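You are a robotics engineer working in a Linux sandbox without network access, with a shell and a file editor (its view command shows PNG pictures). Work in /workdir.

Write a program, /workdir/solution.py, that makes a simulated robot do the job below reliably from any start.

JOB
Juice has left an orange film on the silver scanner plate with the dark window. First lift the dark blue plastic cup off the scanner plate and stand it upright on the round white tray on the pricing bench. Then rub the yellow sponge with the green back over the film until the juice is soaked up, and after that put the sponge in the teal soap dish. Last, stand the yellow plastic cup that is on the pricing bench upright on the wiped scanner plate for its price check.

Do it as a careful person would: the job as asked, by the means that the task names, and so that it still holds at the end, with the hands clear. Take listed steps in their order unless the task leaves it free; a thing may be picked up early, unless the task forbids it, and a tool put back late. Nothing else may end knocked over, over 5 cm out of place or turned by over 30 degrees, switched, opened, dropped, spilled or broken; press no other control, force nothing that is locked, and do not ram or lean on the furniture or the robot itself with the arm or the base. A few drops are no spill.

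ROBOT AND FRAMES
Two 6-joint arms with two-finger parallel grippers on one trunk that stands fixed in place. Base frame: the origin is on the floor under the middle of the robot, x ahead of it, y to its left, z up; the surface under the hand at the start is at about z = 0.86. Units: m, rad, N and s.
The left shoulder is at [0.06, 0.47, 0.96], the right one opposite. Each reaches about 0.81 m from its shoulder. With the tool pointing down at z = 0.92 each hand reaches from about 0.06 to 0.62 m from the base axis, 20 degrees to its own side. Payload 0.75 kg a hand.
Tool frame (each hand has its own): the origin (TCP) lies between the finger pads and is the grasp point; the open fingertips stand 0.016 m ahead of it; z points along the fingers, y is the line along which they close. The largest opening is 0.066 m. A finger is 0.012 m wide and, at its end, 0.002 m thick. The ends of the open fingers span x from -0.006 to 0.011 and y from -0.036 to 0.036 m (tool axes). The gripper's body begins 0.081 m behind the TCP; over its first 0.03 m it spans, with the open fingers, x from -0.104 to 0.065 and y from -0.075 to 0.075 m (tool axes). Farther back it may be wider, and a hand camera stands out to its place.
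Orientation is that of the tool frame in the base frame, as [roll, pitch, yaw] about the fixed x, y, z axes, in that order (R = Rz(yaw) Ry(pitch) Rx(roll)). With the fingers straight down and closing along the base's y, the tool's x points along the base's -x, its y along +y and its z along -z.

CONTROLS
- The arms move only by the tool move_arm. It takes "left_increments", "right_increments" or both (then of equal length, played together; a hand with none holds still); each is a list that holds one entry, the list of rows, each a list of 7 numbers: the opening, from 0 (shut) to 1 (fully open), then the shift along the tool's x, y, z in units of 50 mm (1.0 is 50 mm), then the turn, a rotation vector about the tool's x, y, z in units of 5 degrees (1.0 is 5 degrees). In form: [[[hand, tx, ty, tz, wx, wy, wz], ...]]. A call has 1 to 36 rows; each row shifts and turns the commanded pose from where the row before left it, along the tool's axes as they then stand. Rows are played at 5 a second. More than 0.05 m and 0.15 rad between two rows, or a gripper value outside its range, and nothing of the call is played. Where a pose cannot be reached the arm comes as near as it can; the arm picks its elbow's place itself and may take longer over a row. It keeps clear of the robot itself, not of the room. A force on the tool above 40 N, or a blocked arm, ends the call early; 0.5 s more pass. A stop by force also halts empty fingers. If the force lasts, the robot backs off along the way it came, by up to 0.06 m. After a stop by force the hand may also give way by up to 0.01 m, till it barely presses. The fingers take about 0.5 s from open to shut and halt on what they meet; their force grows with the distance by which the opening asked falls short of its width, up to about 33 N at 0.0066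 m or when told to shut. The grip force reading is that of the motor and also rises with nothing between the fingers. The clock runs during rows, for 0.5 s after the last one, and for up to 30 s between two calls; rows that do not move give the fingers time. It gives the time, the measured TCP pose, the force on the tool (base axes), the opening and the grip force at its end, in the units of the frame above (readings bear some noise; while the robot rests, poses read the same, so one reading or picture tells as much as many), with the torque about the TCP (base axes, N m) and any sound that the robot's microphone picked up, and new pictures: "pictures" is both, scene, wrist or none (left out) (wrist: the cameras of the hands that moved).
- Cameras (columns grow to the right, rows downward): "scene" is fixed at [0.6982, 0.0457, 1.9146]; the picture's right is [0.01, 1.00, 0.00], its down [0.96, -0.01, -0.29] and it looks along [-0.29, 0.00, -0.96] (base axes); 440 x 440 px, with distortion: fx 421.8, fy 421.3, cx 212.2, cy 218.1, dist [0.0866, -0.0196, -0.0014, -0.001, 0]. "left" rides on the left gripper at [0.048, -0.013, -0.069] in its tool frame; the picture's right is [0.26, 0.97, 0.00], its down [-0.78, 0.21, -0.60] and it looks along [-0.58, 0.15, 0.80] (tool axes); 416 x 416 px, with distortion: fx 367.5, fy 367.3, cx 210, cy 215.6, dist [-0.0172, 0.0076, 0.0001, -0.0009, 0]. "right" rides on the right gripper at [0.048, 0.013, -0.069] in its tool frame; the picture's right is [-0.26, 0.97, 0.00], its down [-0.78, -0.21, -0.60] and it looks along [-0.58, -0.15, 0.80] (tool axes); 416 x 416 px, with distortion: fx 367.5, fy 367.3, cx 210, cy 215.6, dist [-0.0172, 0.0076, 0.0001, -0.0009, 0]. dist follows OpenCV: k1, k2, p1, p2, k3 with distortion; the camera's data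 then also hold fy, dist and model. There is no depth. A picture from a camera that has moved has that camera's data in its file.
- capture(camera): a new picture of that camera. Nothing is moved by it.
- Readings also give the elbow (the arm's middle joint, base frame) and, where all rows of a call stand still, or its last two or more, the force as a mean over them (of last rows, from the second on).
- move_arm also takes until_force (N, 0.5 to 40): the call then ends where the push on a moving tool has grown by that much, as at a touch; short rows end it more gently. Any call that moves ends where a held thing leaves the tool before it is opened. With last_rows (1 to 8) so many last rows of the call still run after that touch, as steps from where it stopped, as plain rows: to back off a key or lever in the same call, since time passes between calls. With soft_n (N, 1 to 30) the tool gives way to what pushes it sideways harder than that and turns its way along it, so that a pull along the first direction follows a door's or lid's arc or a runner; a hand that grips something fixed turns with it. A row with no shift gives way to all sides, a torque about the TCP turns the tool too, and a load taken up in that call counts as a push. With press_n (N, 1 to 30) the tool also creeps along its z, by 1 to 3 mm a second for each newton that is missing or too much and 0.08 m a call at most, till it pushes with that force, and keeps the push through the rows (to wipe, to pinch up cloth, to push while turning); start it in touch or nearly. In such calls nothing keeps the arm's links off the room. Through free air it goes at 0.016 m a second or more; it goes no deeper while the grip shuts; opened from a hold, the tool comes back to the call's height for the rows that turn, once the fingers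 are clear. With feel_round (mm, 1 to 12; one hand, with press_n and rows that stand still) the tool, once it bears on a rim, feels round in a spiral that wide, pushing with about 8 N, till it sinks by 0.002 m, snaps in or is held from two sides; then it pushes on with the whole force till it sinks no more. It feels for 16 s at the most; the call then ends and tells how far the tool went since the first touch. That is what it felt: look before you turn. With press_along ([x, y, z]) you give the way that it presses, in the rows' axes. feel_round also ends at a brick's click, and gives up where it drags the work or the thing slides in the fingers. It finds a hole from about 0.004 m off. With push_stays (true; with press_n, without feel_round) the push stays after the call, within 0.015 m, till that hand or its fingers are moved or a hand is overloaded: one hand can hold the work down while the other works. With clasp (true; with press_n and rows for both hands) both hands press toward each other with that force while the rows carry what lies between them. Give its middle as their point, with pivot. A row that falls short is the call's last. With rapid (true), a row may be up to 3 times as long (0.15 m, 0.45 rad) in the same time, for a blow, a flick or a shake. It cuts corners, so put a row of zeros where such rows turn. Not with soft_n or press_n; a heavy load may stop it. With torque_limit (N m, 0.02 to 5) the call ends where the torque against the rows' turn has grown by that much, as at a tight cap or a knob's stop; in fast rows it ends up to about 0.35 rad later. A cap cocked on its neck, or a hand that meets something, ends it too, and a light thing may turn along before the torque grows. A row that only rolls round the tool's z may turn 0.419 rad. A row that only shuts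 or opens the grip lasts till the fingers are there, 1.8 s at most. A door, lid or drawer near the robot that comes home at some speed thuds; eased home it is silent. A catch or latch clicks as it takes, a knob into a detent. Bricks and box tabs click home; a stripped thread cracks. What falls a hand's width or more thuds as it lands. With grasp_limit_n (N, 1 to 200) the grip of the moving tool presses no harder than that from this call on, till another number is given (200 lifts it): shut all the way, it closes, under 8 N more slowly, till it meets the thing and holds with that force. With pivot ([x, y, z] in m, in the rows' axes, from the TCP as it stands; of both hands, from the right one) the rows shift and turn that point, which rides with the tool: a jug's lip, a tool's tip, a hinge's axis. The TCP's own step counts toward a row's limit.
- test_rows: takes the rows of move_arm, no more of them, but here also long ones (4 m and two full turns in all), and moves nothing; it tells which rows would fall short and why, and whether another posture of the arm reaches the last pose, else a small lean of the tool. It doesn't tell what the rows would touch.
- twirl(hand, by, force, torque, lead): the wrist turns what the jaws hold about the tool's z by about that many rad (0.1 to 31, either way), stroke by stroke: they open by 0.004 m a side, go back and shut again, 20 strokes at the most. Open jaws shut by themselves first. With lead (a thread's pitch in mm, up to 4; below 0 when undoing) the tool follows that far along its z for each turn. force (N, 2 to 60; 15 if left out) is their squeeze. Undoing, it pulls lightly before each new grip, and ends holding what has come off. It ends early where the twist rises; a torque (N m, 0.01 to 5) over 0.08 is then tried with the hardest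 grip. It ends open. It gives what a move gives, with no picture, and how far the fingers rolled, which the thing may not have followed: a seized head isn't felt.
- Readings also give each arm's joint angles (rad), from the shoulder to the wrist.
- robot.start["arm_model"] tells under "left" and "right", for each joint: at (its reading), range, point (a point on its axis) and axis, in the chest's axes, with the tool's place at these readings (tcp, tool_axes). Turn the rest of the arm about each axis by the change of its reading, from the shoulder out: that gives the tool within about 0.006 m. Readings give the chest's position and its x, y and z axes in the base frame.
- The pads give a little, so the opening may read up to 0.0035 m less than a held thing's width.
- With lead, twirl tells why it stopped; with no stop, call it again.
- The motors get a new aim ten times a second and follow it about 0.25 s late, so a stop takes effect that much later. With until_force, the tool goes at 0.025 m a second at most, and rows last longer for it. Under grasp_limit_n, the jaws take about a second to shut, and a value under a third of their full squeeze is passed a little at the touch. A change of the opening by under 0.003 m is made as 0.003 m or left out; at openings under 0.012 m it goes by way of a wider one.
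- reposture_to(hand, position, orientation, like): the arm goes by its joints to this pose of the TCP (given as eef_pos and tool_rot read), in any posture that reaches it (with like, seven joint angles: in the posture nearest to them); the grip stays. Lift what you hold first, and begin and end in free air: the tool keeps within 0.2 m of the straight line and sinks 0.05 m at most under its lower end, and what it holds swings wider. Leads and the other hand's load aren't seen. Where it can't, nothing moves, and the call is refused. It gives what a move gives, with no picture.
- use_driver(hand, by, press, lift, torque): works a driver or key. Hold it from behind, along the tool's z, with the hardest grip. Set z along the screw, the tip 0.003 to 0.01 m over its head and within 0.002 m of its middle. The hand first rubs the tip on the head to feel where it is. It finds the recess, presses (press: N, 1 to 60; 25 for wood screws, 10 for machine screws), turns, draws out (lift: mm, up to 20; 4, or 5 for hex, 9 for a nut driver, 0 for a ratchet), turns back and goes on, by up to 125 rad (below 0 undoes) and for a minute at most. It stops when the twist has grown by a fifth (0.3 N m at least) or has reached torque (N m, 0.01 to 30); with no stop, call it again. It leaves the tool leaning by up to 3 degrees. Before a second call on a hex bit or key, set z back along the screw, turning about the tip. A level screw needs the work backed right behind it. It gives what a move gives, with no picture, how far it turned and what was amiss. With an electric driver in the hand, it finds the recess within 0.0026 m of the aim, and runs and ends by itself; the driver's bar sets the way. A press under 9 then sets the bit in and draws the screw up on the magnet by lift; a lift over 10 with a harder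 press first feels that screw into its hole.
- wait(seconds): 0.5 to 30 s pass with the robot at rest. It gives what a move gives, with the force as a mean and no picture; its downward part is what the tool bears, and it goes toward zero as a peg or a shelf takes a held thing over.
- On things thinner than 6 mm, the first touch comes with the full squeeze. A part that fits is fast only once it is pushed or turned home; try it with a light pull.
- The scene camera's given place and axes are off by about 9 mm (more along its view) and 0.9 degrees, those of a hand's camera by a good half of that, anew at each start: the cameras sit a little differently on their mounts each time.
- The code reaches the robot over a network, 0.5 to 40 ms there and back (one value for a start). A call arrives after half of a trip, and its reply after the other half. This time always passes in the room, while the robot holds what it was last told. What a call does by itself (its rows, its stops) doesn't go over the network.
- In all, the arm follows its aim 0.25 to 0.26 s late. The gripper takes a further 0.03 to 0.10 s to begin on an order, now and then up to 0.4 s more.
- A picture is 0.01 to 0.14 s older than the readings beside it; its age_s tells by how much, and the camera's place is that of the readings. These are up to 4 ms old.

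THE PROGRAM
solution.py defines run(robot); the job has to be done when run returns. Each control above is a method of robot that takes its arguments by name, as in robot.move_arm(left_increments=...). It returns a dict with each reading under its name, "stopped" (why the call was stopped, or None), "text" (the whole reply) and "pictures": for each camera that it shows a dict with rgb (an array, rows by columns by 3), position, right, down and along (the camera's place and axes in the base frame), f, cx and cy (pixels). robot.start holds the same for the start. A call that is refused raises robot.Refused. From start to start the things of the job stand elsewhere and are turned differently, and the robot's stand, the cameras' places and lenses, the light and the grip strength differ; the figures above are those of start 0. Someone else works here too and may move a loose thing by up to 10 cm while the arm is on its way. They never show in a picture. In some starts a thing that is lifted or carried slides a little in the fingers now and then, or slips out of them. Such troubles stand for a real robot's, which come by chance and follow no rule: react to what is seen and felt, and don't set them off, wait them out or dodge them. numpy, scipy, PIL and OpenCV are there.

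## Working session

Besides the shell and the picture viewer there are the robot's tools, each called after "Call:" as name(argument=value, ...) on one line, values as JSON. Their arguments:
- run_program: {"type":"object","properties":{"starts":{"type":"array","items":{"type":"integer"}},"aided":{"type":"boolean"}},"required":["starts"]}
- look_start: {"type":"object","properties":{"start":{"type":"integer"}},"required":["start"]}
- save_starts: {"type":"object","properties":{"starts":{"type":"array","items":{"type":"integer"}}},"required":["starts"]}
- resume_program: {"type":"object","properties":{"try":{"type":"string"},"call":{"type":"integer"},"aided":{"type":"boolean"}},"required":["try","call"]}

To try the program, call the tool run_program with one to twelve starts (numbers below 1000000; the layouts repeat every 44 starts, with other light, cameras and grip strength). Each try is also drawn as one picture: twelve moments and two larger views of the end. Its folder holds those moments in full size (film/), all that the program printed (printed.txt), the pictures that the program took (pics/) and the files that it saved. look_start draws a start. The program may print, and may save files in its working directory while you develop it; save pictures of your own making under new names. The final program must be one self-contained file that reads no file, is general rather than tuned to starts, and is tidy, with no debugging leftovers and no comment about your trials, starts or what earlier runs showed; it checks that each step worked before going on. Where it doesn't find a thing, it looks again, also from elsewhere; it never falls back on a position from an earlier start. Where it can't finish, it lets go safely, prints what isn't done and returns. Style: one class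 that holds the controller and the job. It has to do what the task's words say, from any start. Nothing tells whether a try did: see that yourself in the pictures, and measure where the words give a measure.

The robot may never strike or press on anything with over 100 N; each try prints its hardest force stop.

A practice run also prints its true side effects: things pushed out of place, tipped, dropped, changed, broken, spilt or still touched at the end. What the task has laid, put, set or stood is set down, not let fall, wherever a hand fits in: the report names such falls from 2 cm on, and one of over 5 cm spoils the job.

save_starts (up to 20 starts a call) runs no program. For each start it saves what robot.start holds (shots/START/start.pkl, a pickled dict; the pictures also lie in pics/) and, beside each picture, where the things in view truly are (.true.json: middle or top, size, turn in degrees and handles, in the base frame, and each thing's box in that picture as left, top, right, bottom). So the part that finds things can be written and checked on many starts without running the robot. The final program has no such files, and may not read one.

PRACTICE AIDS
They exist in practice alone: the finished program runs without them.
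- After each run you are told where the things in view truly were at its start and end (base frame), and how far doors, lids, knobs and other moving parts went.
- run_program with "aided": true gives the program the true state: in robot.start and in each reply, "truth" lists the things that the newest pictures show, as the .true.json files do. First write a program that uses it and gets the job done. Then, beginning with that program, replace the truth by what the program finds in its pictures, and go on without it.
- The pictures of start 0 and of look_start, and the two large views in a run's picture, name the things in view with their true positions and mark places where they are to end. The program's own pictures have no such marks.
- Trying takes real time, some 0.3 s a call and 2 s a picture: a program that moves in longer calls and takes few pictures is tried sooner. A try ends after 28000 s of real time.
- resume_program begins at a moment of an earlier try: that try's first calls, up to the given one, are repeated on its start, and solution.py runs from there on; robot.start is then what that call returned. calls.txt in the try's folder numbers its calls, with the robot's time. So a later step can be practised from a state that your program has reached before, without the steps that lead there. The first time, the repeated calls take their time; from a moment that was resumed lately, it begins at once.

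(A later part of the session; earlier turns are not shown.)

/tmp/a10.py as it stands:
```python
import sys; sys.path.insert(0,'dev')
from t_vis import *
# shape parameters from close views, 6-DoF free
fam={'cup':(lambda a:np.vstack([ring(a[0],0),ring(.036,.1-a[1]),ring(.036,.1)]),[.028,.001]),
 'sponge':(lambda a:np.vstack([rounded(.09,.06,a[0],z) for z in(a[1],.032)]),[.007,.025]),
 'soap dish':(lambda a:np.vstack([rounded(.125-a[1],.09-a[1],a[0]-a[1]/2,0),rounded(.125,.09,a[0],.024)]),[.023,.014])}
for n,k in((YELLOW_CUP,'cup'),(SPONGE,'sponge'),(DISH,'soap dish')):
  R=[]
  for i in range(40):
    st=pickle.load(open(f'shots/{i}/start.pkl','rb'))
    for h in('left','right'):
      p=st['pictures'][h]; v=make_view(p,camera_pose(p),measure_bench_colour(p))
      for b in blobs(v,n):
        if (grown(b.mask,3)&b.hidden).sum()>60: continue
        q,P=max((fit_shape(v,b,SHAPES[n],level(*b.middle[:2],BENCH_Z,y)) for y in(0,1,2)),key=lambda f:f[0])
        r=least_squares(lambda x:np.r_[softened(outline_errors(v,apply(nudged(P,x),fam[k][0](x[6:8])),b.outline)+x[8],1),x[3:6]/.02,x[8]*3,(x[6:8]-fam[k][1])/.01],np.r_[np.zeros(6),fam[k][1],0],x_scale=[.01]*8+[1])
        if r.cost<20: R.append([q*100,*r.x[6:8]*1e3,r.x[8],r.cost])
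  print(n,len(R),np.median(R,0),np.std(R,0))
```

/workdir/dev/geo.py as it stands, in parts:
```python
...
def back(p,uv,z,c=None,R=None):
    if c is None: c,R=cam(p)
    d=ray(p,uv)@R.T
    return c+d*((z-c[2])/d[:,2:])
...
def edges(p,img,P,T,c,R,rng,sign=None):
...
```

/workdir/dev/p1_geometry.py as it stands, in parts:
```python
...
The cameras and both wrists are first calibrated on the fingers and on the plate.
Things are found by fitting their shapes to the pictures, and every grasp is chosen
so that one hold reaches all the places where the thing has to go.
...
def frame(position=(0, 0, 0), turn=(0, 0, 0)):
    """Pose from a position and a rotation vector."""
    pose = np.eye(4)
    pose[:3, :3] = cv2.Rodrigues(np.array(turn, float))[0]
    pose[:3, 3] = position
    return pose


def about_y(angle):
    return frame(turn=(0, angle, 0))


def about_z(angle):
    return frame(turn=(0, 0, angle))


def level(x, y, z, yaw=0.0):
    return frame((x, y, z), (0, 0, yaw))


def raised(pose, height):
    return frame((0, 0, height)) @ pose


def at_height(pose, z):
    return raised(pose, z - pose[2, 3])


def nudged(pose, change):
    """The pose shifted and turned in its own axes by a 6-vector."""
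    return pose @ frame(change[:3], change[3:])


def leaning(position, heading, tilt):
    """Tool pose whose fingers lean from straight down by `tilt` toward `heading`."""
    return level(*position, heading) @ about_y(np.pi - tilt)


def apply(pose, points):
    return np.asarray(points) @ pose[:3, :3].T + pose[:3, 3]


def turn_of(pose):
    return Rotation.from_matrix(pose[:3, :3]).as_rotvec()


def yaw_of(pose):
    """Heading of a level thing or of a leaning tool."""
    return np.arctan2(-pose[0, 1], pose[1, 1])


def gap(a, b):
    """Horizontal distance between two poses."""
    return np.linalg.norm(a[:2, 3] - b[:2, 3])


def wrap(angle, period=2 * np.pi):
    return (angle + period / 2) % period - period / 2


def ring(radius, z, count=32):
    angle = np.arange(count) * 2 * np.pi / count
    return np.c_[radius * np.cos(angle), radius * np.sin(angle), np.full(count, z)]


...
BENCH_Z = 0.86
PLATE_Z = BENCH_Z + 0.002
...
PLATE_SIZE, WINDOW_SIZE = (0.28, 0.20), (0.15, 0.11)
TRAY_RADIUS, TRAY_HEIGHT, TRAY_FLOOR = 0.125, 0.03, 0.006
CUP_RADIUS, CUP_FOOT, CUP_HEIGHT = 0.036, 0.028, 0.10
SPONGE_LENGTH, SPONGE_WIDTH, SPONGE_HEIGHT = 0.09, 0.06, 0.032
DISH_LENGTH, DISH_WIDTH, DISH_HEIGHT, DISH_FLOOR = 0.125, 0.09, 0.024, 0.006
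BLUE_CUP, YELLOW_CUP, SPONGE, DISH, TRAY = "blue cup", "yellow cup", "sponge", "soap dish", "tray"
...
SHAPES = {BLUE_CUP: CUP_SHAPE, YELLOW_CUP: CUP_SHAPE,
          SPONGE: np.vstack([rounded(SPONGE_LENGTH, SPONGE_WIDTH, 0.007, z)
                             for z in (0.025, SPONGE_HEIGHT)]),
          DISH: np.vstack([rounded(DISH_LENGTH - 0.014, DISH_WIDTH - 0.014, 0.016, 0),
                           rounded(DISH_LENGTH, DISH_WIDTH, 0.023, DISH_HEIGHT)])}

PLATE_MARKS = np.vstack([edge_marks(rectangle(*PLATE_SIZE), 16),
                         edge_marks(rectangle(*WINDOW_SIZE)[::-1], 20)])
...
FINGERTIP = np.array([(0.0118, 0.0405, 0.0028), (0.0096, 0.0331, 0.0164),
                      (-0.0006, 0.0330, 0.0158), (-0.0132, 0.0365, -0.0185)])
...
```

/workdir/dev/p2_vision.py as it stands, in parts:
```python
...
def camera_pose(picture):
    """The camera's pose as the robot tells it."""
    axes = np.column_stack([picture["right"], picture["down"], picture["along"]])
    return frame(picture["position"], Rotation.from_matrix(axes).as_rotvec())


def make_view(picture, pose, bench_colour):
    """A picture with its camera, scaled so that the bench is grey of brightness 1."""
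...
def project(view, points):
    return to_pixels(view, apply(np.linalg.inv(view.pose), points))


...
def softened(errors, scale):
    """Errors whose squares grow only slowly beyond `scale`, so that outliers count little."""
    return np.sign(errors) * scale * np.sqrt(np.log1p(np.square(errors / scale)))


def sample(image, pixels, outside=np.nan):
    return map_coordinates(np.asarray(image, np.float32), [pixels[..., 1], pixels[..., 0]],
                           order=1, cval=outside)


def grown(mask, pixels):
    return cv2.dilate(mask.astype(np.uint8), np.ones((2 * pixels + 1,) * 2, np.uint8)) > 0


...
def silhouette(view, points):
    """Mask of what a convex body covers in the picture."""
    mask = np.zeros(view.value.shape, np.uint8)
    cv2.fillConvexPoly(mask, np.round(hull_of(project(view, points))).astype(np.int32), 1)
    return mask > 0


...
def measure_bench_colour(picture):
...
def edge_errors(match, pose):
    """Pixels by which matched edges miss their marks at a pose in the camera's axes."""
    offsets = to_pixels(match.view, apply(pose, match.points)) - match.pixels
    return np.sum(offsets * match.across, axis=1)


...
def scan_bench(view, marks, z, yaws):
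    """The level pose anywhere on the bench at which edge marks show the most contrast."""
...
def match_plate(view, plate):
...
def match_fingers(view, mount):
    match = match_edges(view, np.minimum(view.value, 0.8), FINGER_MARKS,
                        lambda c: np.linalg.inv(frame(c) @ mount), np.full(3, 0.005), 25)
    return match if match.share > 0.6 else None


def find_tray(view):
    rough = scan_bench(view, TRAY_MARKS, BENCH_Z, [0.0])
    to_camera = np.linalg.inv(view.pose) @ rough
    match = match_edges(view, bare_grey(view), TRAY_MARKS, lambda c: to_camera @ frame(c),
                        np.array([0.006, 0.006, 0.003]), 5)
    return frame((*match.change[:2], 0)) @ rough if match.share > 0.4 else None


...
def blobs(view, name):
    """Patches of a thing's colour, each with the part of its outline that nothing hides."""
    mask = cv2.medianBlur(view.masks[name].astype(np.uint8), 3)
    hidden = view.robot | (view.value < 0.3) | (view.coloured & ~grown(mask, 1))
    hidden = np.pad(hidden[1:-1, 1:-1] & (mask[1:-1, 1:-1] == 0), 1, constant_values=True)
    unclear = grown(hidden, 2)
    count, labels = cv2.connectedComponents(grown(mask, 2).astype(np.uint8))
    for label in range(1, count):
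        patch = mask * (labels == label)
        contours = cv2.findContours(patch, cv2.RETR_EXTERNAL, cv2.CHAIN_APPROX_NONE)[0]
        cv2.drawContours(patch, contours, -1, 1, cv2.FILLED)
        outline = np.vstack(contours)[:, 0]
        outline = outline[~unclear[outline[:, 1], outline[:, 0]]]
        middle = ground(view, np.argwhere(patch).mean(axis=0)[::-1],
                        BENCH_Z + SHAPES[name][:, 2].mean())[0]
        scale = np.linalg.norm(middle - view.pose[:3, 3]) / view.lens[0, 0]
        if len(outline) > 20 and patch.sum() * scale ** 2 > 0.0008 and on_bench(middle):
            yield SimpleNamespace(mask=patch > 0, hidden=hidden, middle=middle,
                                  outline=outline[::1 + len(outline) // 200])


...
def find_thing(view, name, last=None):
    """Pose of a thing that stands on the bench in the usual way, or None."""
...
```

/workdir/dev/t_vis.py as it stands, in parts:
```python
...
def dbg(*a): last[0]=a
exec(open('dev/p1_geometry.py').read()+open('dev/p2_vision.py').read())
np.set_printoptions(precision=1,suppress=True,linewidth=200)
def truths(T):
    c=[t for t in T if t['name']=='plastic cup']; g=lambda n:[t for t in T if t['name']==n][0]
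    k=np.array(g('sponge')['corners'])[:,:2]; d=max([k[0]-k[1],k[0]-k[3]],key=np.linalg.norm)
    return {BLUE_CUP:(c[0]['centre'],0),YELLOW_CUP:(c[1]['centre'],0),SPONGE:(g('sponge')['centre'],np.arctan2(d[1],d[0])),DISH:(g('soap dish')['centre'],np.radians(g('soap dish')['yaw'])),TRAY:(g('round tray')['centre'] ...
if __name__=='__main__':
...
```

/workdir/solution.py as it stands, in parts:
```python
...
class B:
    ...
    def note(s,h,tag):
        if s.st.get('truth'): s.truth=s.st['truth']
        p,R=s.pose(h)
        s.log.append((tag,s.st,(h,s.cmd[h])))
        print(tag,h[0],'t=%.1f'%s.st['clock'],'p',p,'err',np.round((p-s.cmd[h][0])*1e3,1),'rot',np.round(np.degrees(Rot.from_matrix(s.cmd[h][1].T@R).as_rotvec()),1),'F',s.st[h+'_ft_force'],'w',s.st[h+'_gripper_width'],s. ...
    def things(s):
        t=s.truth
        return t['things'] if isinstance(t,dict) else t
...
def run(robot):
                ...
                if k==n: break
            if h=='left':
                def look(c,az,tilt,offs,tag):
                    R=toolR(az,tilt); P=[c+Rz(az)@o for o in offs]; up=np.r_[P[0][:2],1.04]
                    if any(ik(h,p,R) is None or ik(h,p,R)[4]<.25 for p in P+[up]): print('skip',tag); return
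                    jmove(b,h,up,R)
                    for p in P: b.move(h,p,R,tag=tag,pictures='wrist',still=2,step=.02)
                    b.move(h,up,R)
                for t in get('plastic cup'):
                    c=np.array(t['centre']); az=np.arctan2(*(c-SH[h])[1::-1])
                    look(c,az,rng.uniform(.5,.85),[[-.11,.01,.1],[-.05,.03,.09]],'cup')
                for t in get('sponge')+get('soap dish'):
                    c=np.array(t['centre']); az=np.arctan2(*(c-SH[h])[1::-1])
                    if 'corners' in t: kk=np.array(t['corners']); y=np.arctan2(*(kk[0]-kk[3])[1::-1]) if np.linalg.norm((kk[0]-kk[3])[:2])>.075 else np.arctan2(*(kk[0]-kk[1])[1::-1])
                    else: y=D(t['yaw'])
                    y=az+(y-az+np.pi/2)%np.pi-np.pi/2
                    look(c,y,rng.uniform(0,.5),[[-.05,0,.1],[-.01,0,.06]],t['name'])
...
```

```bash
cd /workdir; python3 - <<'E'
s=open('dev/p2_vision.py').read()
s=s.replace('''        patch = mask * (labels == label)
''','''        patch = mask * (labels == label)
        span = cv2.fillConvexPoly(patch.copy(), cv2.convexHull(cv2.findNonZero(patch)), 1)
        patch |= span & glare
''')
s=s.replace('''    unclear = grown(hidden, 2)
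''','''    unclear = grown(hidden, 2)
    glare = grown(view.value > 1.2, 1) & ~hidden
''')
s=s.replace("np.array([0.006, 0.006, 0.003]), 5)","np.array([0.006, 0.006, 0.0001]), 5)")
open('dev/p2_vision.py','w').write(s)
E
python3 dev/t_vis.py | cut -d'|' -f2- | sed 's/ f.*//' | awk '/None| 0\.[78][0-9] / {print NR-1, $0}'; sed -i 's/nudged(P,x)/nudged(P,x[:6])/' /tmp/a10.py; python3 /tmp/a10.py
```

```text
7 bl [0.6 -2.1] 0.96 |ye [-1.9 -1.2] 0.92 |sp [0.3 -2.5] 1d 0.98 |so [-1.6 -3.2] 0d 0.89 |tr [3.2 0.3]
8 bl [-0.3 -1.5] 0.97 |ye [-0.5 0.1] 0.90 |sp [-0.5 -2.9] 1d 0.93 |so None 0.69 |tr [1.5 -5.7]
9 bl [0.2 1.9] 0.88 |ye [1.3 2.7] 0.98 |sp [-2.6 1.9] 0d 0.94 |so [-0.3 1.5] 1d 0.95 |tr [1.3 -2.1]
11 bl [2.7 0.1] 0.90 |ye [2.6 2.3] 0.95 |sp [-1.8 2. ] 1d 0.83 |so [0.5 1.6] -1d 0.94 |tr [-0.1 -1.9]
12 bl [3.2 -0.3] 0.93 |ye [1.7 1.9] 0.94 |sp [-2. -1.3] 0d 0.97 |so None 0.65 |tr None
14 bl [1.2 -0.5] 0.95 |ye [-0.  1.4] 0.95 |sp [-1.5 -3.3] -0d 0.86 |so [-1.2 -1.1] -1d 0.84 |tr [0.5 -4. ]
18 bl [1.4 -0.3] 0.98 |ye [1.6 1.4] 0.95 |sp [0.5 -0.5] -0d 0.96 |so None 0.32 |tr [1.7 -0.5]
20 bl [2.7 0.9] 0.82 |ye [1.5 0.9] 0.96 |sp [1.1 -0.6] -0d 0.96 |so [1.1 -1.2] 1d 0.90 |tr [1. -1.4]
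24 bl [1.6 -1. ] 0.94 |ye [2.3 1.8] 0.92 |sp [-1.3 -0.6] 0d 0.96 |so None 0.66 |tr [0.3 -6.9]
26 bl [0.6 -1.2] 0.94 |ye [1.2 2.2] 0.96 |sp [-0.4 -0.8] -0d 0.95 |so [-0.4 0.2] -0d 0.72 |tr [1.8 -2.2]
28 bl [-1.3 2.5] 0.96 |ye [2.5 2.6] 0.96 |sp [-1.  1.5] -0d 0.96 |so [-0.4 4.3] -1d 0.89 |tr [-2.1 -2.2]
33 bl [0.2 0.8] 0.88 |ye [1.4 2.3] 0.96 |sp [-0.7 2.2] -0d 0.97 |so [1.2 1.5] -0d 0.93 |tr [0.9 -1.2]
35 bl [3.1 1.7] 0.96 |ye [1.1 1.5] 0.95 |sp [-0.1 0.4] 0d 0.97 |so [1.5 0.1] -0d 0.78 |tr [-0.3 -3.3]
37 bl [1.3 1.1] 0.82 |ye [1.2 1. ] 0.96 |sp [-0.6 -0.4] 0d 0.93 |so [0.1 -1.4] -0d 0.94 |tr [1.7 -2.3]
39 bl [0.6 0.6] 0.95 |ye [2.6 1.4] 0.92 |sp [-0.5 2.1] -0d 0.76 |so [0.7 1.6] -0d 0.97 |tr [-1.9 -2.6]
yellow cup 26 [89.6 28.3  2.8 -0.2 13.3] [6.7 0.4 2.3 0.1 2.8]
sponge 1 [99.3  6.7 23.  -0.1  7. ] [0. 0. 0. 0. 0.]
soap dish 10 [96.9 25.1 14.   0.1  9.4] [3.6 0.7 2.1 0.1 2.4]
```

```bash
cd /workdir; sed -i 's/DISH_WIDTH - 0.014, 0.016, 0)/DISH_WIDTH - 0.014, 0.018, 0)/; s/DISH_WIDTH, 0.023, DISH_HEIGHT/DISH_WIDTH, 0.025, DISH_HEIGHT/; s/for z in (0.025, SPONGE_HEIGHT)/for z in (0.023, SPONGE_HEIGHT)/' dev/p1_geometry.py
cat >> dev/p1_geometry.py <<'E'
FULL_OPENING = 0.066
TIP_LEAD = 0.016

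# Convex parts of the gripper in tool axes: its rail, its spine and one open finger.
RAIL = np.array(list(product((-0.04, 0.04), (-0.078, 0, 0.078), (-0.081, -0.14))))
SPINE = np.array(list(product((-0.106, 0.067), (-0.032, 0.032), (-0.081, -0.14))))
FINGER = np.vstack([FINGERTIP, list(product((-0.03, 0.02), (0.033, 0.07), (-0.081,)))])
HAND_POINTS = np.vstack([RAIL, SPINE, list(product((0.035, 0.06), (-0.025, 0.025), (-0.06,))),
                         list(product((0.015,), (-0.06, 0.06), (-0.04,)))])
TIP_POINTS = np.array(list(product((0.01,), (-0.036, 0.036), (TIP_LEAD,))))

# What has to be kept clear of: half length and half width of a core, its rim, its height.
BULK = {BLUE_CUP: (0, 0, CUP_RADIUS, CUP_HEIGHT), YELLOW_CUP: (0, 0, CUP_RADIUS, CUP_HEIGHT),
        SPONGE: (SPONGE_LENGTH / 2, SPONGE_WIDTH / 2, 0, SPONGE_HEIGHT),
        DISH: (DISH_LENGTH / 2 - 0.02, DISH_WIDTH / 2 - 0.02, 0.02, DISH_HEIGHT),
        TRAY: (0, 0, TRAY_RADIUS, TRAY_HEIGHT)}
E
cat > dev/p3_arm.py <<'E'


def find_film(view, plate):
    """Points of the plate, in its axes, that are orange, and the share of it that is in view."""
    x, y = np.mgrid[-0.135:0.135:FILM_CELL, -0.095:0.095:FILM_CELL]
    cells = np.stack([x, y, np.zeros(x.shape)], -1)
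    pixels = project(view, apply(plate, cells))
    red, green, blue = np.moveaxis(view.rgb, -1, 0)
    orange = (red - blue > 0.12) & (green - blue > 0.05) & (red - green > 0.04)
    seen = sample(view.robot | grown(view.coloured, 3), pixels, outside=1) < 0.1
    film = seen & (sample(orange, pixels, outside=0) > 0.5)
    film = cv2.morphologyEx(film.astype(np.uint8), cv2.MORPH_OPEN, np.ones((2, 2))) > 0
    return cells[film], seen.mean()


# ---------------------------------------------------------------- the arms

FILM_CELL = 0.002
MOVING_JOINTS = [0, 1, 3, 4, 5, 6]
STRAIGHT_MARGIN = 0.005
TRAVEL_Z = 1.05


def make_arm(side, start):
    """Sizes, limits and state of one arm: waist, shoulder, elbow and a three-joint wrist."""
    model = start["arm_model"][side]
    mirror = np.sign(model["axis"][0][2])
    signs = np.array([mirror, 1, 1, mirror, 1, mirror])
    joints = np.array(model["at"])[MOVING_JOINTS] * signs
    shoulder, elbow, wrist = np.array(model["point"])[[1, 3, 5]]
    upper = apply(about_z(-joints[0]), elbow - shoulder)
    return SimpleNamespace(
        side=side, signs=signs, shoulder=shoulder + start["chest position"],
        lengths=np.linalg.norm([upper, wrist - elbow, model["tcp"] - wrist], axis=1),
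        crook=np.arctan2(upper[0], upper[2]) - joints[1],
        limits=np.array(model["range"])[MOVING_JOINTS],
        offsets=np.zeros(6),  # true joint angles less their readings
        mount=None,  # the hand camera's pose in tool axes
        command=joints, aim=joints, sense=np.zeros(6), trim=np.zeros(6), opening=1.0, load=None)


def forward(arm, joints):
    waist = about_z(joints[0])
    upper = waist @ about_y(joints[1] + arm.crook)
    fore = waist @ about_y(joints[1] + joints[2])
    tool = fore @ about_z(joints[3]) @ about_y(joints[4]) @ about_z(joints[5])
    tool[:3, 3] = arm.shoulder + arm.lengths @ [upper[:3, 2], fore[:3, 2], tool[:3, 2]]
    return tool


def inverse(arm, pose):
    """Joint angles for a pose, drawn in level if it is too far, and the reach left to spare."""
    upper, fore, hand = arm.lengths
    x, y, z = pose[:3, 3] - hand * pose[:3, 2] - arm.shoulder
    longest = upper + fore - STRAIGHT_MARGIN
    out = min(np.hypot(x, y), np.sqrt(longest ** 2 - z ** 2))
    bend = np.arccos((out ** 2 + z ** 2 - upper ** 2 - fore ** 2) / (2 * upper * fore))
    lean = np.arctan2(out, z) - np.arctan2(fore * np.sin(bend), upper + fore * np.cos(bend))
    waist = np.arctan2(y, x)
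    wrist = (about_z(waist) @ about_y(lean + bend)).T @ pose
    joints = np.array([waist, lean - arm.crook, bend + arm.crook,
                       np.arctan2(wrist[1, 2], wrist[0, 2]), np.arccos(np.clip(wrist[2, 2], -1, 1)),
                       np.arctan2(wrist[2, 1], -wrist[2, 0])])
    return joints, longest - np.linalg.norm((x, y, z))


def bearing(arm, pose):
    """Direction from the shoulder to a pose."""
    return np.arctan2(pose[1, 3] - arm.shoulder[1], pose[0, 3] - arm.shoulder[0])


def strain(arm, pose):
    """How awkward a pose is for the arm; infinite if it cannot be taken."""
    joints, spare = inverse(arm, pose)
    room = np.minimum(joints - arm.limits[:, 0], arm.limits[:, 1] - joints).min()
    if spare < 0 or room < 0.06 or joints[4] < 0.17 or abs(joints[3]) > 2.0:
        return np.inf
    return (max(0, 1 - spare / 0.015) ** 2 + 3 * max(0, 1 - joints[4] / 0.45) ** 2
            + 0.1 * joints[5] ** 2 + 0.2 * joints[3] ** 2)


def friction_lag(arm, joints, sense):
    """How far the joints stay off their command when they last moved in the given sense."""
    reach = np.linalg.norm(forward(arm, joints)[:2, 3] - arm.shoulder[:2])
    rising = np.array([-0.002, -0.006, -0.006, -0.006, -0.003, -0.002])
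    falling = np.array([0.003, 0.003 + 0.05 * reach, 0.008, 0.002, 0.006, 0.003])
    return (rising * (1 + sense) + falling * (1 - sense)) / 2


def line(start, end, step):
    """Poses along a straight line."""
    change = np.linalg.inv(start) @ end
    shift, turn = change[:3, 3], turn_of(change)
    count = int(max(np.linalg.norm(shift), 0.25 * np.linalg.norm(turn)) / step) + 1
    return [start @ frame(shift * k / count, turn * k / count) for k in range(1, count + 1)]


def swing(arm, start, end, step):
    """Poses on a way on which the wrist swings round the shoulder, easing in and out."""
    def polar(pose):
        wrist = pose @ frame((0, 0, -arm.lengths[2]))
        waist = bearing(arm, wrist)
        lean = about_z(-yaw_of(pose)) @ pose @ about_y(np.pi)
        return np.r_[waist, gap(wrist, frame(arm.shoulder)), pose[2, 3],
                     wrap(yaw_of(pose) - waist), turn_of(lean)]

    a, b = polar(start), polar(end)
    length = np.linalg.norm((b - a) * (max(a[1], b[1]) + 0.1, 1, 1, 0.25, 0.25, 0.25, 0.25))
    share = np.linspace(0, 1, int(1.3 * length / step) + 2)[1:]
    poses = []
    for s in share - 0.1 * np.sin(2 * np.pi * share):
        waist, out, z, heading, *lean = a + s * (b - a)
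        wrist = level(*arm.shoulder, waist) @ level(out, 0, 0, heading) @ frame(turn=lean)
        poses.append(at_height(wrist @ about_y(np.pi) @ frame((0, 0, arm.lengths[2])), z))
    return poses


def clearance(points, things):
    """Least distance from points to the given things."""
    least = np.inf
    for name, pose in things.items():
        half_x, half_y, rim, height = BULK[name]
        local = (points - pose[:3, 3]) @ pose[:3, :3]
        beside = np.hypot(*np.maximum(np.abs(local[:, :2]) - (half_x, half_y), 0).T) - rim
        least = min(least, np.maximum(beside, np.abs(local[:, 2] - height / 2) - height / 2).min())
    return least


def cup_hold(tilt, side):
    """The tool's pose in a cup's axes when it pinches the wall below the rim."""
    taper = (CUP_RADIUS - CUP_FOOT) / CUP_HEIGHT
    depth = 0.034 * np.cos(tilt) ** 0.6 - TIP_LEAD * np.cos(tilt)
    place = (0.002, side * (CUP_RADIUS - 0.0015 - taper * depth), CUP_HEIGHT - depth)
    return frame(place, (-side * taper, 0, 0)) @ about_y(np.pi - tilt)


def sponge_hold(tilt):
    """The tool's pose in the sponge's axes when it grips its long sides."""
    return leaning((-0.002, 0, 0.011 + TIP_LEAD * np.cos(tilt) + 0.01 * np.sin(tilt)), 0, tilt)
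E
cat > dev/p4_job.py <<'E'


# ---------------------------------------------------------------- controller and job

class ScannerJob:
    """Moves the arms, keeps track of the things and does the four steps in order.

    A RuntimeError means that an attempt has gone wrong; the step then looks anew and retries.
    """

    def __init__(self, robot):
        self.robot = robot
        self.reading = robot.start
        self.arms = [make_arm(side, robot.start) for side in ("left", "right")]
        for arm in self.arms:
            camera = camera_pose(robot.start["pictures"][arm.side])
            arm.mount = arm.told_mount = np.linalg.inv(forward(arm, arm.command)) @ camera
        self.scene_camera = camera_pose(robot.start["pictures"]["scene"])
        self.bench_colours = {}
        self.things = {}
        self.plate = None

    # ------------------------------------------------------------ moving

    def read_joints(self, arm):
        return np.array(self.reading[f"{arm.side}_joint angles"])[MOVING_JOINTS] * arm.signs

    def tool(self, arm):
        """Where the tool truly is."""
        return forward(arm, self.read_joints(arm) + arm.offsets)

    def aimed(self, arm):
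        """Where the tool was last meant to be."""
        return forward(arm, arm.aim + arm.offsets)

    def width(self, arm):
        return self.reading[f"{arm.side}_gripper_width"]

    def play(self, arm, commands, **options):
        """Send joint commands as rows; raises if the robot ends them early."""
        rows, pose = [], forward(arm, arm.command)
        for command in commands:
            for following in line(pose, forward(arm, command), 0.036):
                change = np.linalg.inv(pose) @ following
                rows.append(np.r_[arm.opening, change[:3, 3] / 0.05,
                                  np.degrees(turn_of(change)) / 5].tolist())
                pose = following
        arm.command = commands[-1]
        for first in range(0, len(rows), 36):
            options[f"{arm.side}_increments"] = [rows[first:first + 36]]
            self.reading = self.robot.move_arm(**options)
            if self.reading["stopped"] or "out of reach" in self.reading["text"]:
                arm.command = arm.aim = self.read_joints(arm)
                arm.sense, arm.trim = np.zeros(6), np.zeros(6)
                raise RuntimeError(f"{arm.side} arm: {self.reading['stopped'] or 'out of reach'}")

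    def follow(self, arm, poses):
        """Move through poses, leading each joint by what its friction holds back."""
        commands, turned_at = [], self.read_joints(arm)
        for pose in poses:
            aim = inverse(arm, pose)[0] - arm.offsets
            moving = np.abs(aim - turned_at) > 0.003
            arm.sense = np.where(moving, np.sign(aim - turned_at), arm.sense)
            turned_at = np.where(moving, aim, turned_at)
            arm.trim = arm.trim * np.exp(-2 * np.abs(aim - arm.aim).max())
            arm.aim = aim
            commands.append(aim + arm.trim - friction_lag(arm, aim, arm.sense))
        self.play(arm, commands + commands[-1:])
        dbg('follow', self, arm, len(poses))

    def settle(self, arm, sideways, otherwise):
        """Trim the command until the tool is this near its aim, along its y and otherwise."""
        for _ in range(4):
            miss = (np.linalg.inv(self.aimed(arm)) @ self.tool(arm))[:3, 3]
            if np.all(np.abs(miss) < (otherwise, sideways, otherwise)):
                return
            error = arm.aim - self.read_joints(arm)
            error[np.abs(error) < 0.0012] = 0
            arm.sense = np.clip(arm.sense + np.sign(error), -1, 1)
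            arm.trim = np.clip(arm.trim + error, -0.03, 0.03)
            self.play(arm, [arm.aim + arm.trim - friction_lag(arm, arm.aim, arm.sense)] * 2)
            dbg('settle', self, arm, 0)

    def slide(self, arm, goal, step=0.012):
        self.follow(arm, line(self.aimed(arm), goal, step))

    def relax(self, arm):
        """Stop pushing: aim at the place where the tool has come to rest."""
        arm.aim, arm.sense, arm.trim = self.read_joints(arm), np.zeros(6), np.zeros(6)
        self.play(arm, [arm.aim - friction_lag(arm, arm.aim, arm.sense)])

    def set_opening(self, arm, opening, **options):
        arm.opening = opening
        self.play(arm, [arm.command] * 2, **options)
        dbg('open', self, arm, opening)

    def others(self, *names):
        return {name: pose for name, pose in self.things.items() if name not in names}

    def travel(self, arm, goal):
        """Rise, swing over and come down to the goal, clear of the things on the way."""
        start, height, step = self.aimed(arm), TRAVEL_Z, 0.026
        if arm.load:
            step = 0.016
            load = apply(np.linalg.inv(arm.load.hold), SHAPES[arm.load.name] * (1, 1, 0))
            points, obstacles = np.vstack([HAND_POINTS, load]), self.others(arm.load.name)
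            for height in max(start[2, 3], goal[2, 3]) + np.arange(0, 0.14, 0.01):
                way = swing(arm, at_height(start, height), at_height(goal, height), step)
                if clearance(np.vstack([apply(pose, points) for pose in way]), obstacles) > 0.02:
                    break
        up, over = (at_height(pose, max(height, pose[2, 3])) for pose in (start, goal))
        self.follow(arm, line(start, up, 0.02) + swing(arm, up, over, step) + line(over, goal, 0.016))

    def park(self, arm):
        """Take the hand out to its side, where it hides nothing."""
        heading = np.sign(arm.shoulder[1]) * 0.9
        spot = apply(level(*arm.shoulder[:2], TRAVEL_Z + 0.02, heading), (0.26, 0, 0))
        if gap(self.aimed(arm), frame(spot)) > 0.03:
            self.travel(arm, leaning(spot, heading, 0.1))

    # ------------------------------------------------------------ seeing

    def look(self, arm=None):
        """A new view from an arm's hand camera, or from the scene camera."""
        camera = arm.side if arm else "scene"
        picture = self.robot.capture(camera=camera)["pictures"][camera]
        if camera not in self.bench_colours:
            self.bench_colours[camera] = measure_bench_colour(picture)
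        pose = self.tool(arm) @ arm.mount if arm else self.scene_camera
        view = make_view(picture, pose, self.bench_colours[camera])
        for shown in [arm] if arm else self.arms:
            for part in self.robot_parts(shown, whole=arm is None):
                view.robot |= silhouette(view, part)
        view.robot = grown(view.robot, 4 if arm else 2)
        dbg('view', camera, view, picture)
        return view

    def robot_parts(self, arm, whole):
        """Corner points of the convex parts of the fingers, or of the whole arm."""
        tool = self.tool(arm)
        finger = FINGER - (0, (FULL_OPENING - self.width(arm)) / 2, 0)
        parts = [apply(tool, finger), apply(tool, finger * (1, -1, 1))]
        if whole:
            girth = np.vstack([ring(0.04, -0.02, 8), ring(0.04, 0.02, 8)])
            chain = [*apply(tool, [(0, 0, -0.11), (0, 0, -arm.lengths[2])]),
                     self.reading[f"{arm.side}_elbow"], arm.shoulder]
            parts += [apply(tool, RAIL), apply(tool, SPINE)]
            parts += [np.vstack([girth + a, girth + b]) for a, b in zip(chain, chain[1:])]
        return parts

    def viewpoint(self, arm, target, slant):
        """A pose from which the hand camera sees a target, `slant` off the arm's own direction."""
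        for heading in bearing(arm, target) + slant * np.array([1, 0.6, 0.3, 0]):
            for tilt in np.arange(-0.1, 0.8, 0.05):
                camera = leaning((0, 0, TRAVEL_Z), heading, tilt) @ arm.mount
                ray = camera[:3, 2] * (target[2, 3] - camera[2, 3]) / camera[2, 2]
                x, y, _ = target[:3, 3] - camera[:3, 3] - ray
                pose = leaning((x, y, TRAVEL_Z), heading, tilt)
                if strain(arm, pose) < 1 and gap(pose, frame(arm.shoulder)) > 0.2:
                    return pose
        return None

    def views_of(self, arm, target, slants):
        """Views of a target from a hand camera, each from another side."""
        for slant in slants:
            pose = self.viewpoint(arm, target, slant)
            if pose is not None:
                self.travel(arm, pose)
                self.reading = self.robot.wait(seconds=0.5)
                yield self.look(arm)

    def nearest_arm(self, pose):
        return min(self.arms, key=lambda arm: gap(pose, frame(arm.shoulder)))

    def calibrate(self):
        """Find the plate, and from it and the fingers the errors of cameras and wrists."""
        for arm in self.arms:
            self.park(arm)
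        view = self.look()
        self.plate = scan_bench(view, PLATE_MARKS[::3], PLATE_Z, np.radians(np.arange(-90, 90, 5)))
        overhead = match_plate(view, self.plate)
        if overhead is None:
            raise RuntimeError("the scanner plate was not found")
        for arm in self.arms:
            arm.finger_matches, arm.plate_matches = [], []
        for arm in self.arms:
            for view in self.views_of(arm, self.plate, (0.8, 0, -0.8, -0.4, 0.4)):
                fingers = match_fingers(view, arm.told_mount)
                if fingers:
                    arm.finger_matches.append(fingers)
                    if len(arm.finger_matches) == 1:
                        arm.mount = frame(fingers.change) @ arm.told_mount
                        view = self.look(arm)
                plate = match_plate(view, self.plate)
                dbg('cal', arm.side, fingers and fingers.share, plate and plate.share)
                if plate:
                    arm.plate_matches.append((self.read_joints(arm), plate))
                if arm.finger_matches and len(arm.plate_matches) >= 3:
                    break
            self.park(arm)
        self.adjust(overhead)

    def adjust(self, overhead):
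        """Fit the plate's pose, the cameras' mounts and the joints' offsets to all matched edges."""
        per_arm = [0.02, 0.004, 0.004, 0.04, 0.04, 0.04] + [0.005] * 3 + [0.007] * 3
        spread = np.array([0.03, 0.03, 0.1] + [0.006, 0.006, 0.01] + [0.01] * 3 + per_arm * 2)
        rough = self.plate

        def errors(change):
            self.plate = rough @ level(*change[:2], 0, change[2])
            self.scene_camera = nudged(overhead.view.pose, change[3:9])
            misses = [2 * edge_errors(overhead, np.linalg.inv(self.scene_camera) @ self.plate)]
            for arm, part in zip(self.arms, change[9:].reshape(2, -1)):
                arm.offsets, arm.mount = part[:6], nudged(arm.told_mount, part[6:])
                misses += [edge_errors(match, np.linalg.inv(arm.mount)) for match in arm.finger_matches]
                for joints, match in arm.plate_matches:
                    camera = forward(arm, joints + arm.offsets) @ arm.mount
                    misses.append(edge_errors(match, np.linalg.inv(camera) @ self.plate))
            return np.concatenate(misses)

        change = np.zeros(len(spread))
        for scale in (20, 1.5):
            change = least_squares(lambda c: np.r_[softened(errors(c), scale) / 3, c / spread],
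                                   change, x_scale=spread, max_nfev=25).x
        miss = np.median(np.abs(errors(change)))
        dbg('adjust', miss, np.percentile(np.abs(errors(change)), 90), self.plate, np.round(change[3:] * 1e3).astype(int).tolist())
        if miss > 1.5:
            raise RuntimeError("the views of the scanner plate do not agree")

    def survey(self):
        """Clear the view and find all the things anew."""
        for arm in self.arms:
            self.park(arm)
        view = self.look()
        for name in BULK:
            pose = find_thing(view, name)
            if pose is None:
                self.things.pop(name, None)
            else:
                self.things[name] = at_height(pose, BENCH_Z)
        for name in (BLUE_CUP, YELLOW_CUP, SPONGE):
            if name in self.things:
                self.things[name] = at_height(self.things[name], self.floor_under(self.things[name]))
        dbg('survey', self.things)

    def need(self, *names):
        for name in names:
            if name not in self.things:
                raise RuntimeError(f"the {name} was not found")

    def on_plate(self, pose, margin):
        local = np.linalg.inv(self.plate) @ pose
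        return bool(np.all(np.abs(local[:2, 3]) < np.array(PLATE_SIZE) / 2 - margin))

    def floor_under(self, pose):
        if TRAY in self.things and gap(pose, self.things[TRAY]) < TRAY_RADIUS:
            return BENCH_Z + TRAY_FLOOR
        if DISH in self.things and gap(pose, self.things[DISH]) < DISH_WIDTH / 2:
            return BENCH_Z + DISH_FLOOR
        return PLATE_Z if self.on_plate(pose, 0) else BENCH_Z

    # ------------------------------------------------------------ planning

    def cost(self, arm, poses, name):
        """How hard it is to take the given poses with, or at, the named thing."""
        worst = 0
        for pose in poses:
            worst = max(worst, strain(arm, pose))
            if worst == np.inf:
                return worst
        body = np.vstack([apply(pose, HAND_POINTS) for pose in poses])
        room = min(clearance(body, self.others(name)), body[:, 2].min() - BENCH_Z)
        return np.inf if room < 0.004 else worst + (max(0, 0.025 - room) / 0.01) ** 2

    def cheapest(self, arm, name, hold, places, lift):
        """(cost, pose) of the best of some (cost, pose) places for a thing in this hold."""
        return min(((extra + self.cost(arm, [raised(pose @ hold, lift), pose @ hold], name), pose)
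                    for extra, pose in places), key=lambda choice: choice[0])

    def cup_turns(self, arm, pose, extra=0.0):
        """A cup's place with the headings from which an arm may come."""
        return [(extra, level(*pose[:3, 3], bearing(arm, pose) + slant))
                for slant in np.radians(np.arange(-80, 81, 20))]

    def cup_places(self, arm, middle, farthest):
        """Places for a cup at a middle, or short of it as far as the arm needs."""
        toward = about_z(bearing(arm, middle))
        return [place for short in np.linspace(0, farthest, 5)
                for place in self.cup_turns(arm, frame(-short * toward[:3, 0]) @ middle,
                                            (short / 0.035) ** 2)]

    def plan_cup(self, name, middle, farthest):
        plans = []
        for arm, tilt, side in product(self.arms, np.radians(np.arange(15, 61, 5)), (1, -1)):
            hold = cup_hold(tilt, side)
            pick_cost, pick = self.cheapest(arm, name, hold, self.cup_turns(arm, self.things[name]), 0.05)
            if pick_cost < np.inf:
                place_cost, _ = self.cheapest(arm, name, hold, self.cup_places(arm, middle, farthest), 0.05)
                plans.append((pick_cost + place_cost + (tilt / 0.6) ** 3, arm, hold, pick))
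                dbg('cand', plans[-1][0], arm.side, np.degrees(tilt), side, np.degrees(yaw_of(pick) - bearing(arm, pick)))
        cost, *plan = min(plans, key=lambda plan: plan[0], default=(np.inf,))
        if cost == np.inf:
            raise RuntimeError(f"no hand can take the {name} to its place")
        return plan

    # ------------------------------------------------------------ cups

    def sight(self, arm, name, expected):
        """The thing's pose as the hand camera sees it; raises if it is not where expected."""
        pose = find_thing(self.look(arm), name, expected)
        if pose is None or gap(pose, expected) > 0.015:
            raise RuntimeError(f"the {name} is no longer where it was")
        yaw = yaw_of(expected)
        if name == SPONGE:
            yaw += wrap(yaw_of(pose) - yaw, np.pi)
        return level(*pose[:3, 3], yaw)

    def move_cup(self, name, middle, farthest):
        arm, hold, cup = self.plan_cup(name, middle, farthest)
        self.travel(arm, cup @ frame((-0.05, 0, 0.06)) @ hold)
        cup = self.sight(arm, name, cup)
        arm.opening = 0.55
        self.slide(arm, raised(cup @ hold, 0.045))
        self.settle(arm, 0.004, 0.006)
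        cup = self.sight(arm, name, cup)
        self.slide(arm, cup @ hold)
        self.settle(arm, 0.002, 0.003)
        self.look(arm)
        self.set_opening(arm, 0.0, grasp_limit_n=CUP_GRIP)
        arm.load = SimpleNamespace(name=name, hold=np.linalg.inv(cup) @ self.tool(arm))
        self.look(arm)
        self.slide(arm, raised(cup @ hold, 0.03))
        self.look(arm)
        _, place = self.cheapest(arm, name, hold, self.cup_places(arm, middle, farthest), 0.05)
        self.travel(arm, raised(place @ hold, 0.05 if name == BLUE_CUP else 0.03))
        self.look(arm)
        self.look()
        self.slide(arm, raised(place @ arm.load.hold, -0.008), 0.007)
        self.look(arm)
        self.relax(arm)
        self.set_opening(arm, 0.45)
        arm.load = None
        self.slide(arm, raised(self.aimed(arm), 0.05))
        arm.opening = 1.0
        self.look(arm)

    # ------------------------------------------------------------ sponge

    def strokes(self, film, heading):
        """Poses of the sponge that rub it from side to side over the film."""
        axes = level(*apply(self.plate, film.mean(axis=0)), heading)
        local = apply(np.linalg.inv(axes) @ self.plate, film)
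        (near, right, _), (far, left, _) = local.min(axis=0), local.max(axis=0)
        inset = min(0.02, (far - near) / 2)
        rows = np.linspace(near + inset, far - inset, 2)
        return [axes @ frame((x, y, 0)) for x in rows for y in (right, left, right)]

    def best_strokes(self, arm, hold, film):
        choices = [self.strokes(film, bearing(arm, self.plate) + slant)
                   for slant in np.radians(np.arange(-75, 76, 15))]
        return min(((self.cost(arm, [pose @ hold for pose in poses], SPONGE), poses)
                    for poses in choices), key=lambda choice: choice[0])

    def sponge_turns(self, pose):
        return [(0, pose), (0, pose @ about_z(np.pi))]

    def plan_sponge(self, film):
        plans = []
        for arm, tilt in product(self.arms, np.radians(np.arange(0, 46, 5))):
            hold = sponge_hold(tilt)
            pick_cost, pick = self.cheapest(arm, SPONGE, hold, self.sponge_turns(self.things[SPONGE]), 0.05)
            place_cost, _ = self.cheapest(arm, SPONGE, hold, self.sponge_turns(raised(self.things[DISH], DISH_FLOOR)), 0.04)
            rub_cost, _ = self.best_strokes(arm, hold, film)
            plans.append((pick_cost + place_cost + rub_cost + (tilt / 0.6) ** 3, arm, hold, pick))
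            dbg('cand', plans[-1][0], arm.side, np.degrees(tilt), pick_cost, place_cost, rub_cost)
        cost, *plan = min(plans, key=lambda plan: plan[0])
        if cost == np.inf:
            raise RuntimeError("no hand can take the sponge to its place")
        return plan

    def wipe(self):
        arm = self.nearest_arm(self.plate)
        film = np.vstack([find_film(view, self.plate)[0] for view in self.views_of(arm, self.plate, (0,))])
        dbg('film', len(film), film.min(axis=0), film.max(axis=0))
        looker = arm
        arm, hold, sponge = self.plan_sponge(film)
        if looker is not arm:
            self.park(looker)
        self.travel(arm, sponge @ frame((-0.04, 0, 0.07)) @ hold)
        sponge = self.sight(arm, SPONGE, sponge)
        self.slide(arm, raised(sponge @ hold, 0.045))
        self.slide(arm, raised(sponge @ hold, 0.03), 0.005)
        sponge = self.sight(arm, SPONGE, sponge)
        self.slide(arm, raised(sponge @ hold, 0.026), 0.005)
        self.settle(arm, 0.001, 0.003)
        self.look(arm)
        self.slide(arm, sponge @ hold, 0.005)
        self.settle(arm, 0.003, 0.003)
        self.look(arm)
        self.set_opening(arm, 0.0, grasp_limit_n=SPONGE_GRIP)
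        arm.load = SimpleNamespace(name=SPONGE, hold=hold)
        self.look(arm)
        self.slide(arm, raised(sponge @ hold, 0.03))
        self.look(arm)
        _, poses = self.best_strokes(arm, hold, film)
        for press in (0.006, 0.012, 0.02):
            self.travel(arm, raised(poses[0] @ hold, 0.025))
            self.slide(arm, raised(poses[0] @ hold, -press), 0.007)
            self.look(arm)
            for pose in poses[1:]:
                self.slide(arm, raised(pose @ hold, -press))
            self.look(arm)
            self.slide(arm, raised(poses[-1] @ hold, 0.03))
            self.travel(arm, raised(sponge @ hold, 0.03))
            dbg('film', len(find_film(self.look(), self.plate)[0]))
        _, place = self.cheapest(arm, SPONGE, hold, self.sponge_turns(raised(self.things[DISH], DISH_FLOOR)), 0.04)
        self.travel(arm, raised(place @ hold, 0.04))
        self.settle(arm, 0.002, 0.003)
        self.look(arm)
        self.look()
        self.slide(arm, raised(place @ hold, -0.005), 0.007)
        self.relax(arm)
        self.look(arm)
        self.set_opening(arm, 1.0)
        arm.load = None
        self.slide(arm, raised(self.aimed(arm), 0.05), 0.007)
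        self.look(arm)
        for view in self.views_of(arm, self.plate, (0,)):
            dbg('film', len(find_film(view, self.plate)[0]))

    def run(self):
        self.calibrate()
        self.survey()
        self.move_cup(BLUE_CUP, raised(self.things[TRAY], TRAY_FLOOR), 0.055)
        self.survey()
        self.wipe()
        self.survey()
        self.move_cup(YELLOW_CUP, self.plate, 0.07)
        self.survey()


CUP_GRIP, SPONGE_GRIP = 18, 18


def run(robot):
    ScannerJob(robot).run()
E
cat > dev/p5_debug.py <<'E'


import pickle as _pk, traceback as _tb
_L=[]; _V=[]; _S={'n':0,'t':0,'truth':[],'cand':[]}
def _f(a):
    if isinstance(a,np.ndarray) and a.shape==(4,4): return '(%.0f %.0f %.0f y%.0f)'%(*(a[:3,3]*1e3),np.degrees(yaw_of(a)))
    if isinstance(a,np.ndarray): return str(np.round(a,3).tolist())
    if isinstance(a,dict): return ' '.join(k[:2]+_f(v) for k,v in a.items())
    if isinstance(a,(list,tuple)): return '['+' '.join(_f(x) for x in a)+']'
    if isinstance(a,(float,np.floating)): return '%.3g'%a
    return str(a)
def _truth():
    o=[]
    for t in _S['truth']:
        if t['name'] in('plastic cup','round tray','soap dish','sponge'):
            o.append('%s(%.0f %.0f %.0f %s)'%(t['name'][:2],*(np.array(t['centre'])*1e3),'top%.0f'%(t['top_z']*1e3) if 'top_z' in t else 't%s'%t.get('tilt')))
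    old=_S.get('old',[]); _S['old']=o
    return ' '.join(x for x in o if x not in old)
def dbg(tag,*a):
    if tag=='cand': _S['cand'].append(a); return
    if _S['cand']: _L.append('      plan '+_f(min(_S['cand'],key=lambda c:c[0]))); _S['cand']=[]
    if tag in('follow','settle','open'):
        j,arm,n=a; T=j.tool(arm); A=j.aimed(arm); e=apply(about_z(-yaw_of(A)),T[:3,3]-A[:3,3])*1e3
        s='%s %s %s e[%.1f %.1f %.1f] r%.1f F%s w%.1f/%.0f'%(arm.side[0],n,_f(T),*e,np.degrees(np.linalg.norm(turn_of(np.linalg.inv(A)@T))),_f([round(x) for x in j.reading[arm.side+'_ft_force']]),j.width(arm)*1e3,j.reading[arm.side+'_finger_force'])
    elif tag=='view':
        _V.append(dict(cam=a[0],pose=a[1].pose,robot=np.packbits(a[1].robot),pic=a[2],truth=_S['truth'],call=_S['n'],bench=_S['job'].bench_colours[a[0]],plate=_S['job'].plate,tools={m.side:_S['job'].tool(m) for m in _S['job'].arms},things=dict(_S['job'].things)))
        s='#%d %s %s'%(len(_V)-1,a[0],_truth())
    else: s=' '.join(_f(x) for x in a)
    _L.append('%d %.0fs %s %s'%(_S['n'],_S['t'],tag,s))
class _R:
    def __init__(s,r): s.r=r; s.start=r.start; s.Refused=r.Refused; _S['truth']=r.start.get('truth',[])
    def __getattr__(s,n):
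        def f(**k):
            _S['n']+=1; o=getattr(s.r,n)(**k); _S['t']=o.get('clock',_S['t']); _S['truth']=o.get('truth') or _S['truth']
            x=[l for l in o['text'].split('\n') if not l.startswith(('left_','right_','chest','clock')) and 'joints allow' not in l]
            if n!='capture' and (x or o['stopped']): dbg('TEXT',o['stopped'],x)
            if n=='capture' and 'cap' not in _S: _S['cap']=1; dbg('keys',list(o)[:6])
            return o
        return f
def run(robot):
    try:
        _S['job']=ScannerJob(_R(robot)); _S['job'].run()
    except Exception as e:
        _L.append(_tb.format_exc()[-700:]); print('CRASH',repr(e))
    finally:
        open('log.txt','w').write('\n'.join(_L)+'\n'); _pk.dump(_V,open('views.pkl','wb'))
E
cat > dev/build.sh <<'E'
#!/bin/bash
cd /workdir
if [ "$1" = final ]; then cat dev/p1_geometry.py dev/p2_vision.py dev/p3_arm.py dev/p4_job.py | grep -v '^ *dbg(' > solution.py
else cat dev/p1_geometry.py dev/p2_vision.py dev/p3_arm.py dev/p4_job.py dev/p5_debug.py $1 > solution.py; fi
python3 -c "import runpy; runpy.run_path('solution.py')"
E
cat > dev/show.py <<'E'
"""usage: show.py RUN out.png cols size idx...  (views by number from views.pkl; robot mask outlined)"""
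import sys,pickle,cv2,numpy as np
run,out,cols,sz=sys.argv[1],sys.argv[2],int(sys.argv[3]),int(sys.argv[4]); T=[]; C={}
for a in sys.argv[5:]:
    r,i=a.split(':') if ':' in a else (run,a)
    if r not in C: C[r]=pickle.load(open(f'runs/{r}/views.pkl','rb'))
    v=C[r][int(i)]; im=v['pic']['rgb'][...,::-1].copy()
    m=np.unpackbits(v['robot'])[:im.shape[0]*im.shape[1]].reshape(im.shape[:2])
    cv2.drawContours(im,cv2.findContours(m,cv2.RETR_LIST,1)[0],-1,(0,0,255),1)
    im=cv2.resize(im,(sz,sz),interpolation=cv2.INTER_AREA); cv2.putText(im,a,(3,14),0,.5,(255,0,255),1); T.append(im)
while len(T)%cols: T.append(T[0]*0)
cv2.imwrite(out,np.vstack([np.hstack(T[i:i+cols]) for i in range(0,len(T),cols)]))
E
chmod +x dev/build.sh; dev/build.sh
```

```text
(no output)
```

Call:
run_program(starts=[0], aided=true)

```text
start 0: the program ran to its end; ended at 134 s after 52 calls; force stops 1, the hardest at 40 N; side effects: cup is still touched; picture: runs/005_start0/film.png
truly, at the start (base frame, m): plastic cup middle [0.564, 0.103, 0.912], turned -119.0 degrees; round tray middle [0.331, -0.19, 0.876], turned -7.0 degrees; sponge middle [0.283, 0.178, 0.876]; soap dish middle [0.316, 0.335, 0.872], turned -158.0 degrees; plastic cup middle [0.583, 0.353, 0.91], turned 96.0 degrees; scanner plate top [0.66, 0.15, 0.862], turned -90.0 degrees
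truly, at the end (base frame, m): plastic cup middle [0.33, -0.173, 0.952], turned -135.0 degrees; round tray middle [0.331, -0.19, 0.876], turned -7.0 degrees; sponge middle [0.283, 0.178, 0.876]; soap dish middle [0.316, 0.335, 0.872], turned -158.0 degrees; plastic cup middle [0.583, 0.353, 0.91], turned 96.0 degrees; scanner plate top [0.66, 0.15, 0.862], turned -90.0 degrees; promotion sticker middle [0.542, -0.345, 0.861], turned -94.0 degrees; backing card middle [0.54, -0.38, 0.86], turned -94.0 degrees; promotion sticker middle [0.538, -0.415, 0.861], turned -94.0 degrees; tea towel middle [0.593, -0.7, 0.863], its own corners [[0.473, -0.863, 0.861], [0.478, -0.861, 0.863], [0.477, -0.854, 0.864], [0.478, -0.85, 0.866]], 27% lying open; delivery docket middle [0.7, -0.38, 0.86], turned -86.0 degrees
truly, parts that move: barcode scanner trigger turns from 0 (shut) to 12 (open) degrees: -0 at the start, -0 to -0 on the way, -0 at the end; price checker switch turns from -12 (shut) to 12 (open) degrees: 12 at the start, 12 to 12 on the way, 12 at the end; clear key slides from 0 (shut) to 3 (open) mm: -0 at the start, -0 to -0 on the way, -0 at the end; print key slides from 0 (shut) to 3 (open) mm: -0 at the start, -0 to -0 on the way, -0 at the end; printer lid turns from 0 (shut) to 95 (open) degrees: -0 at the start, -0 to -0 on the way, -0 at the end
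CRASH RuntimeError('left arm: stopped in row 3 (left hand): the force on the tool passed its limit at 40 N (the readings are from after the stop); the commanded pose is now the measured one')
```

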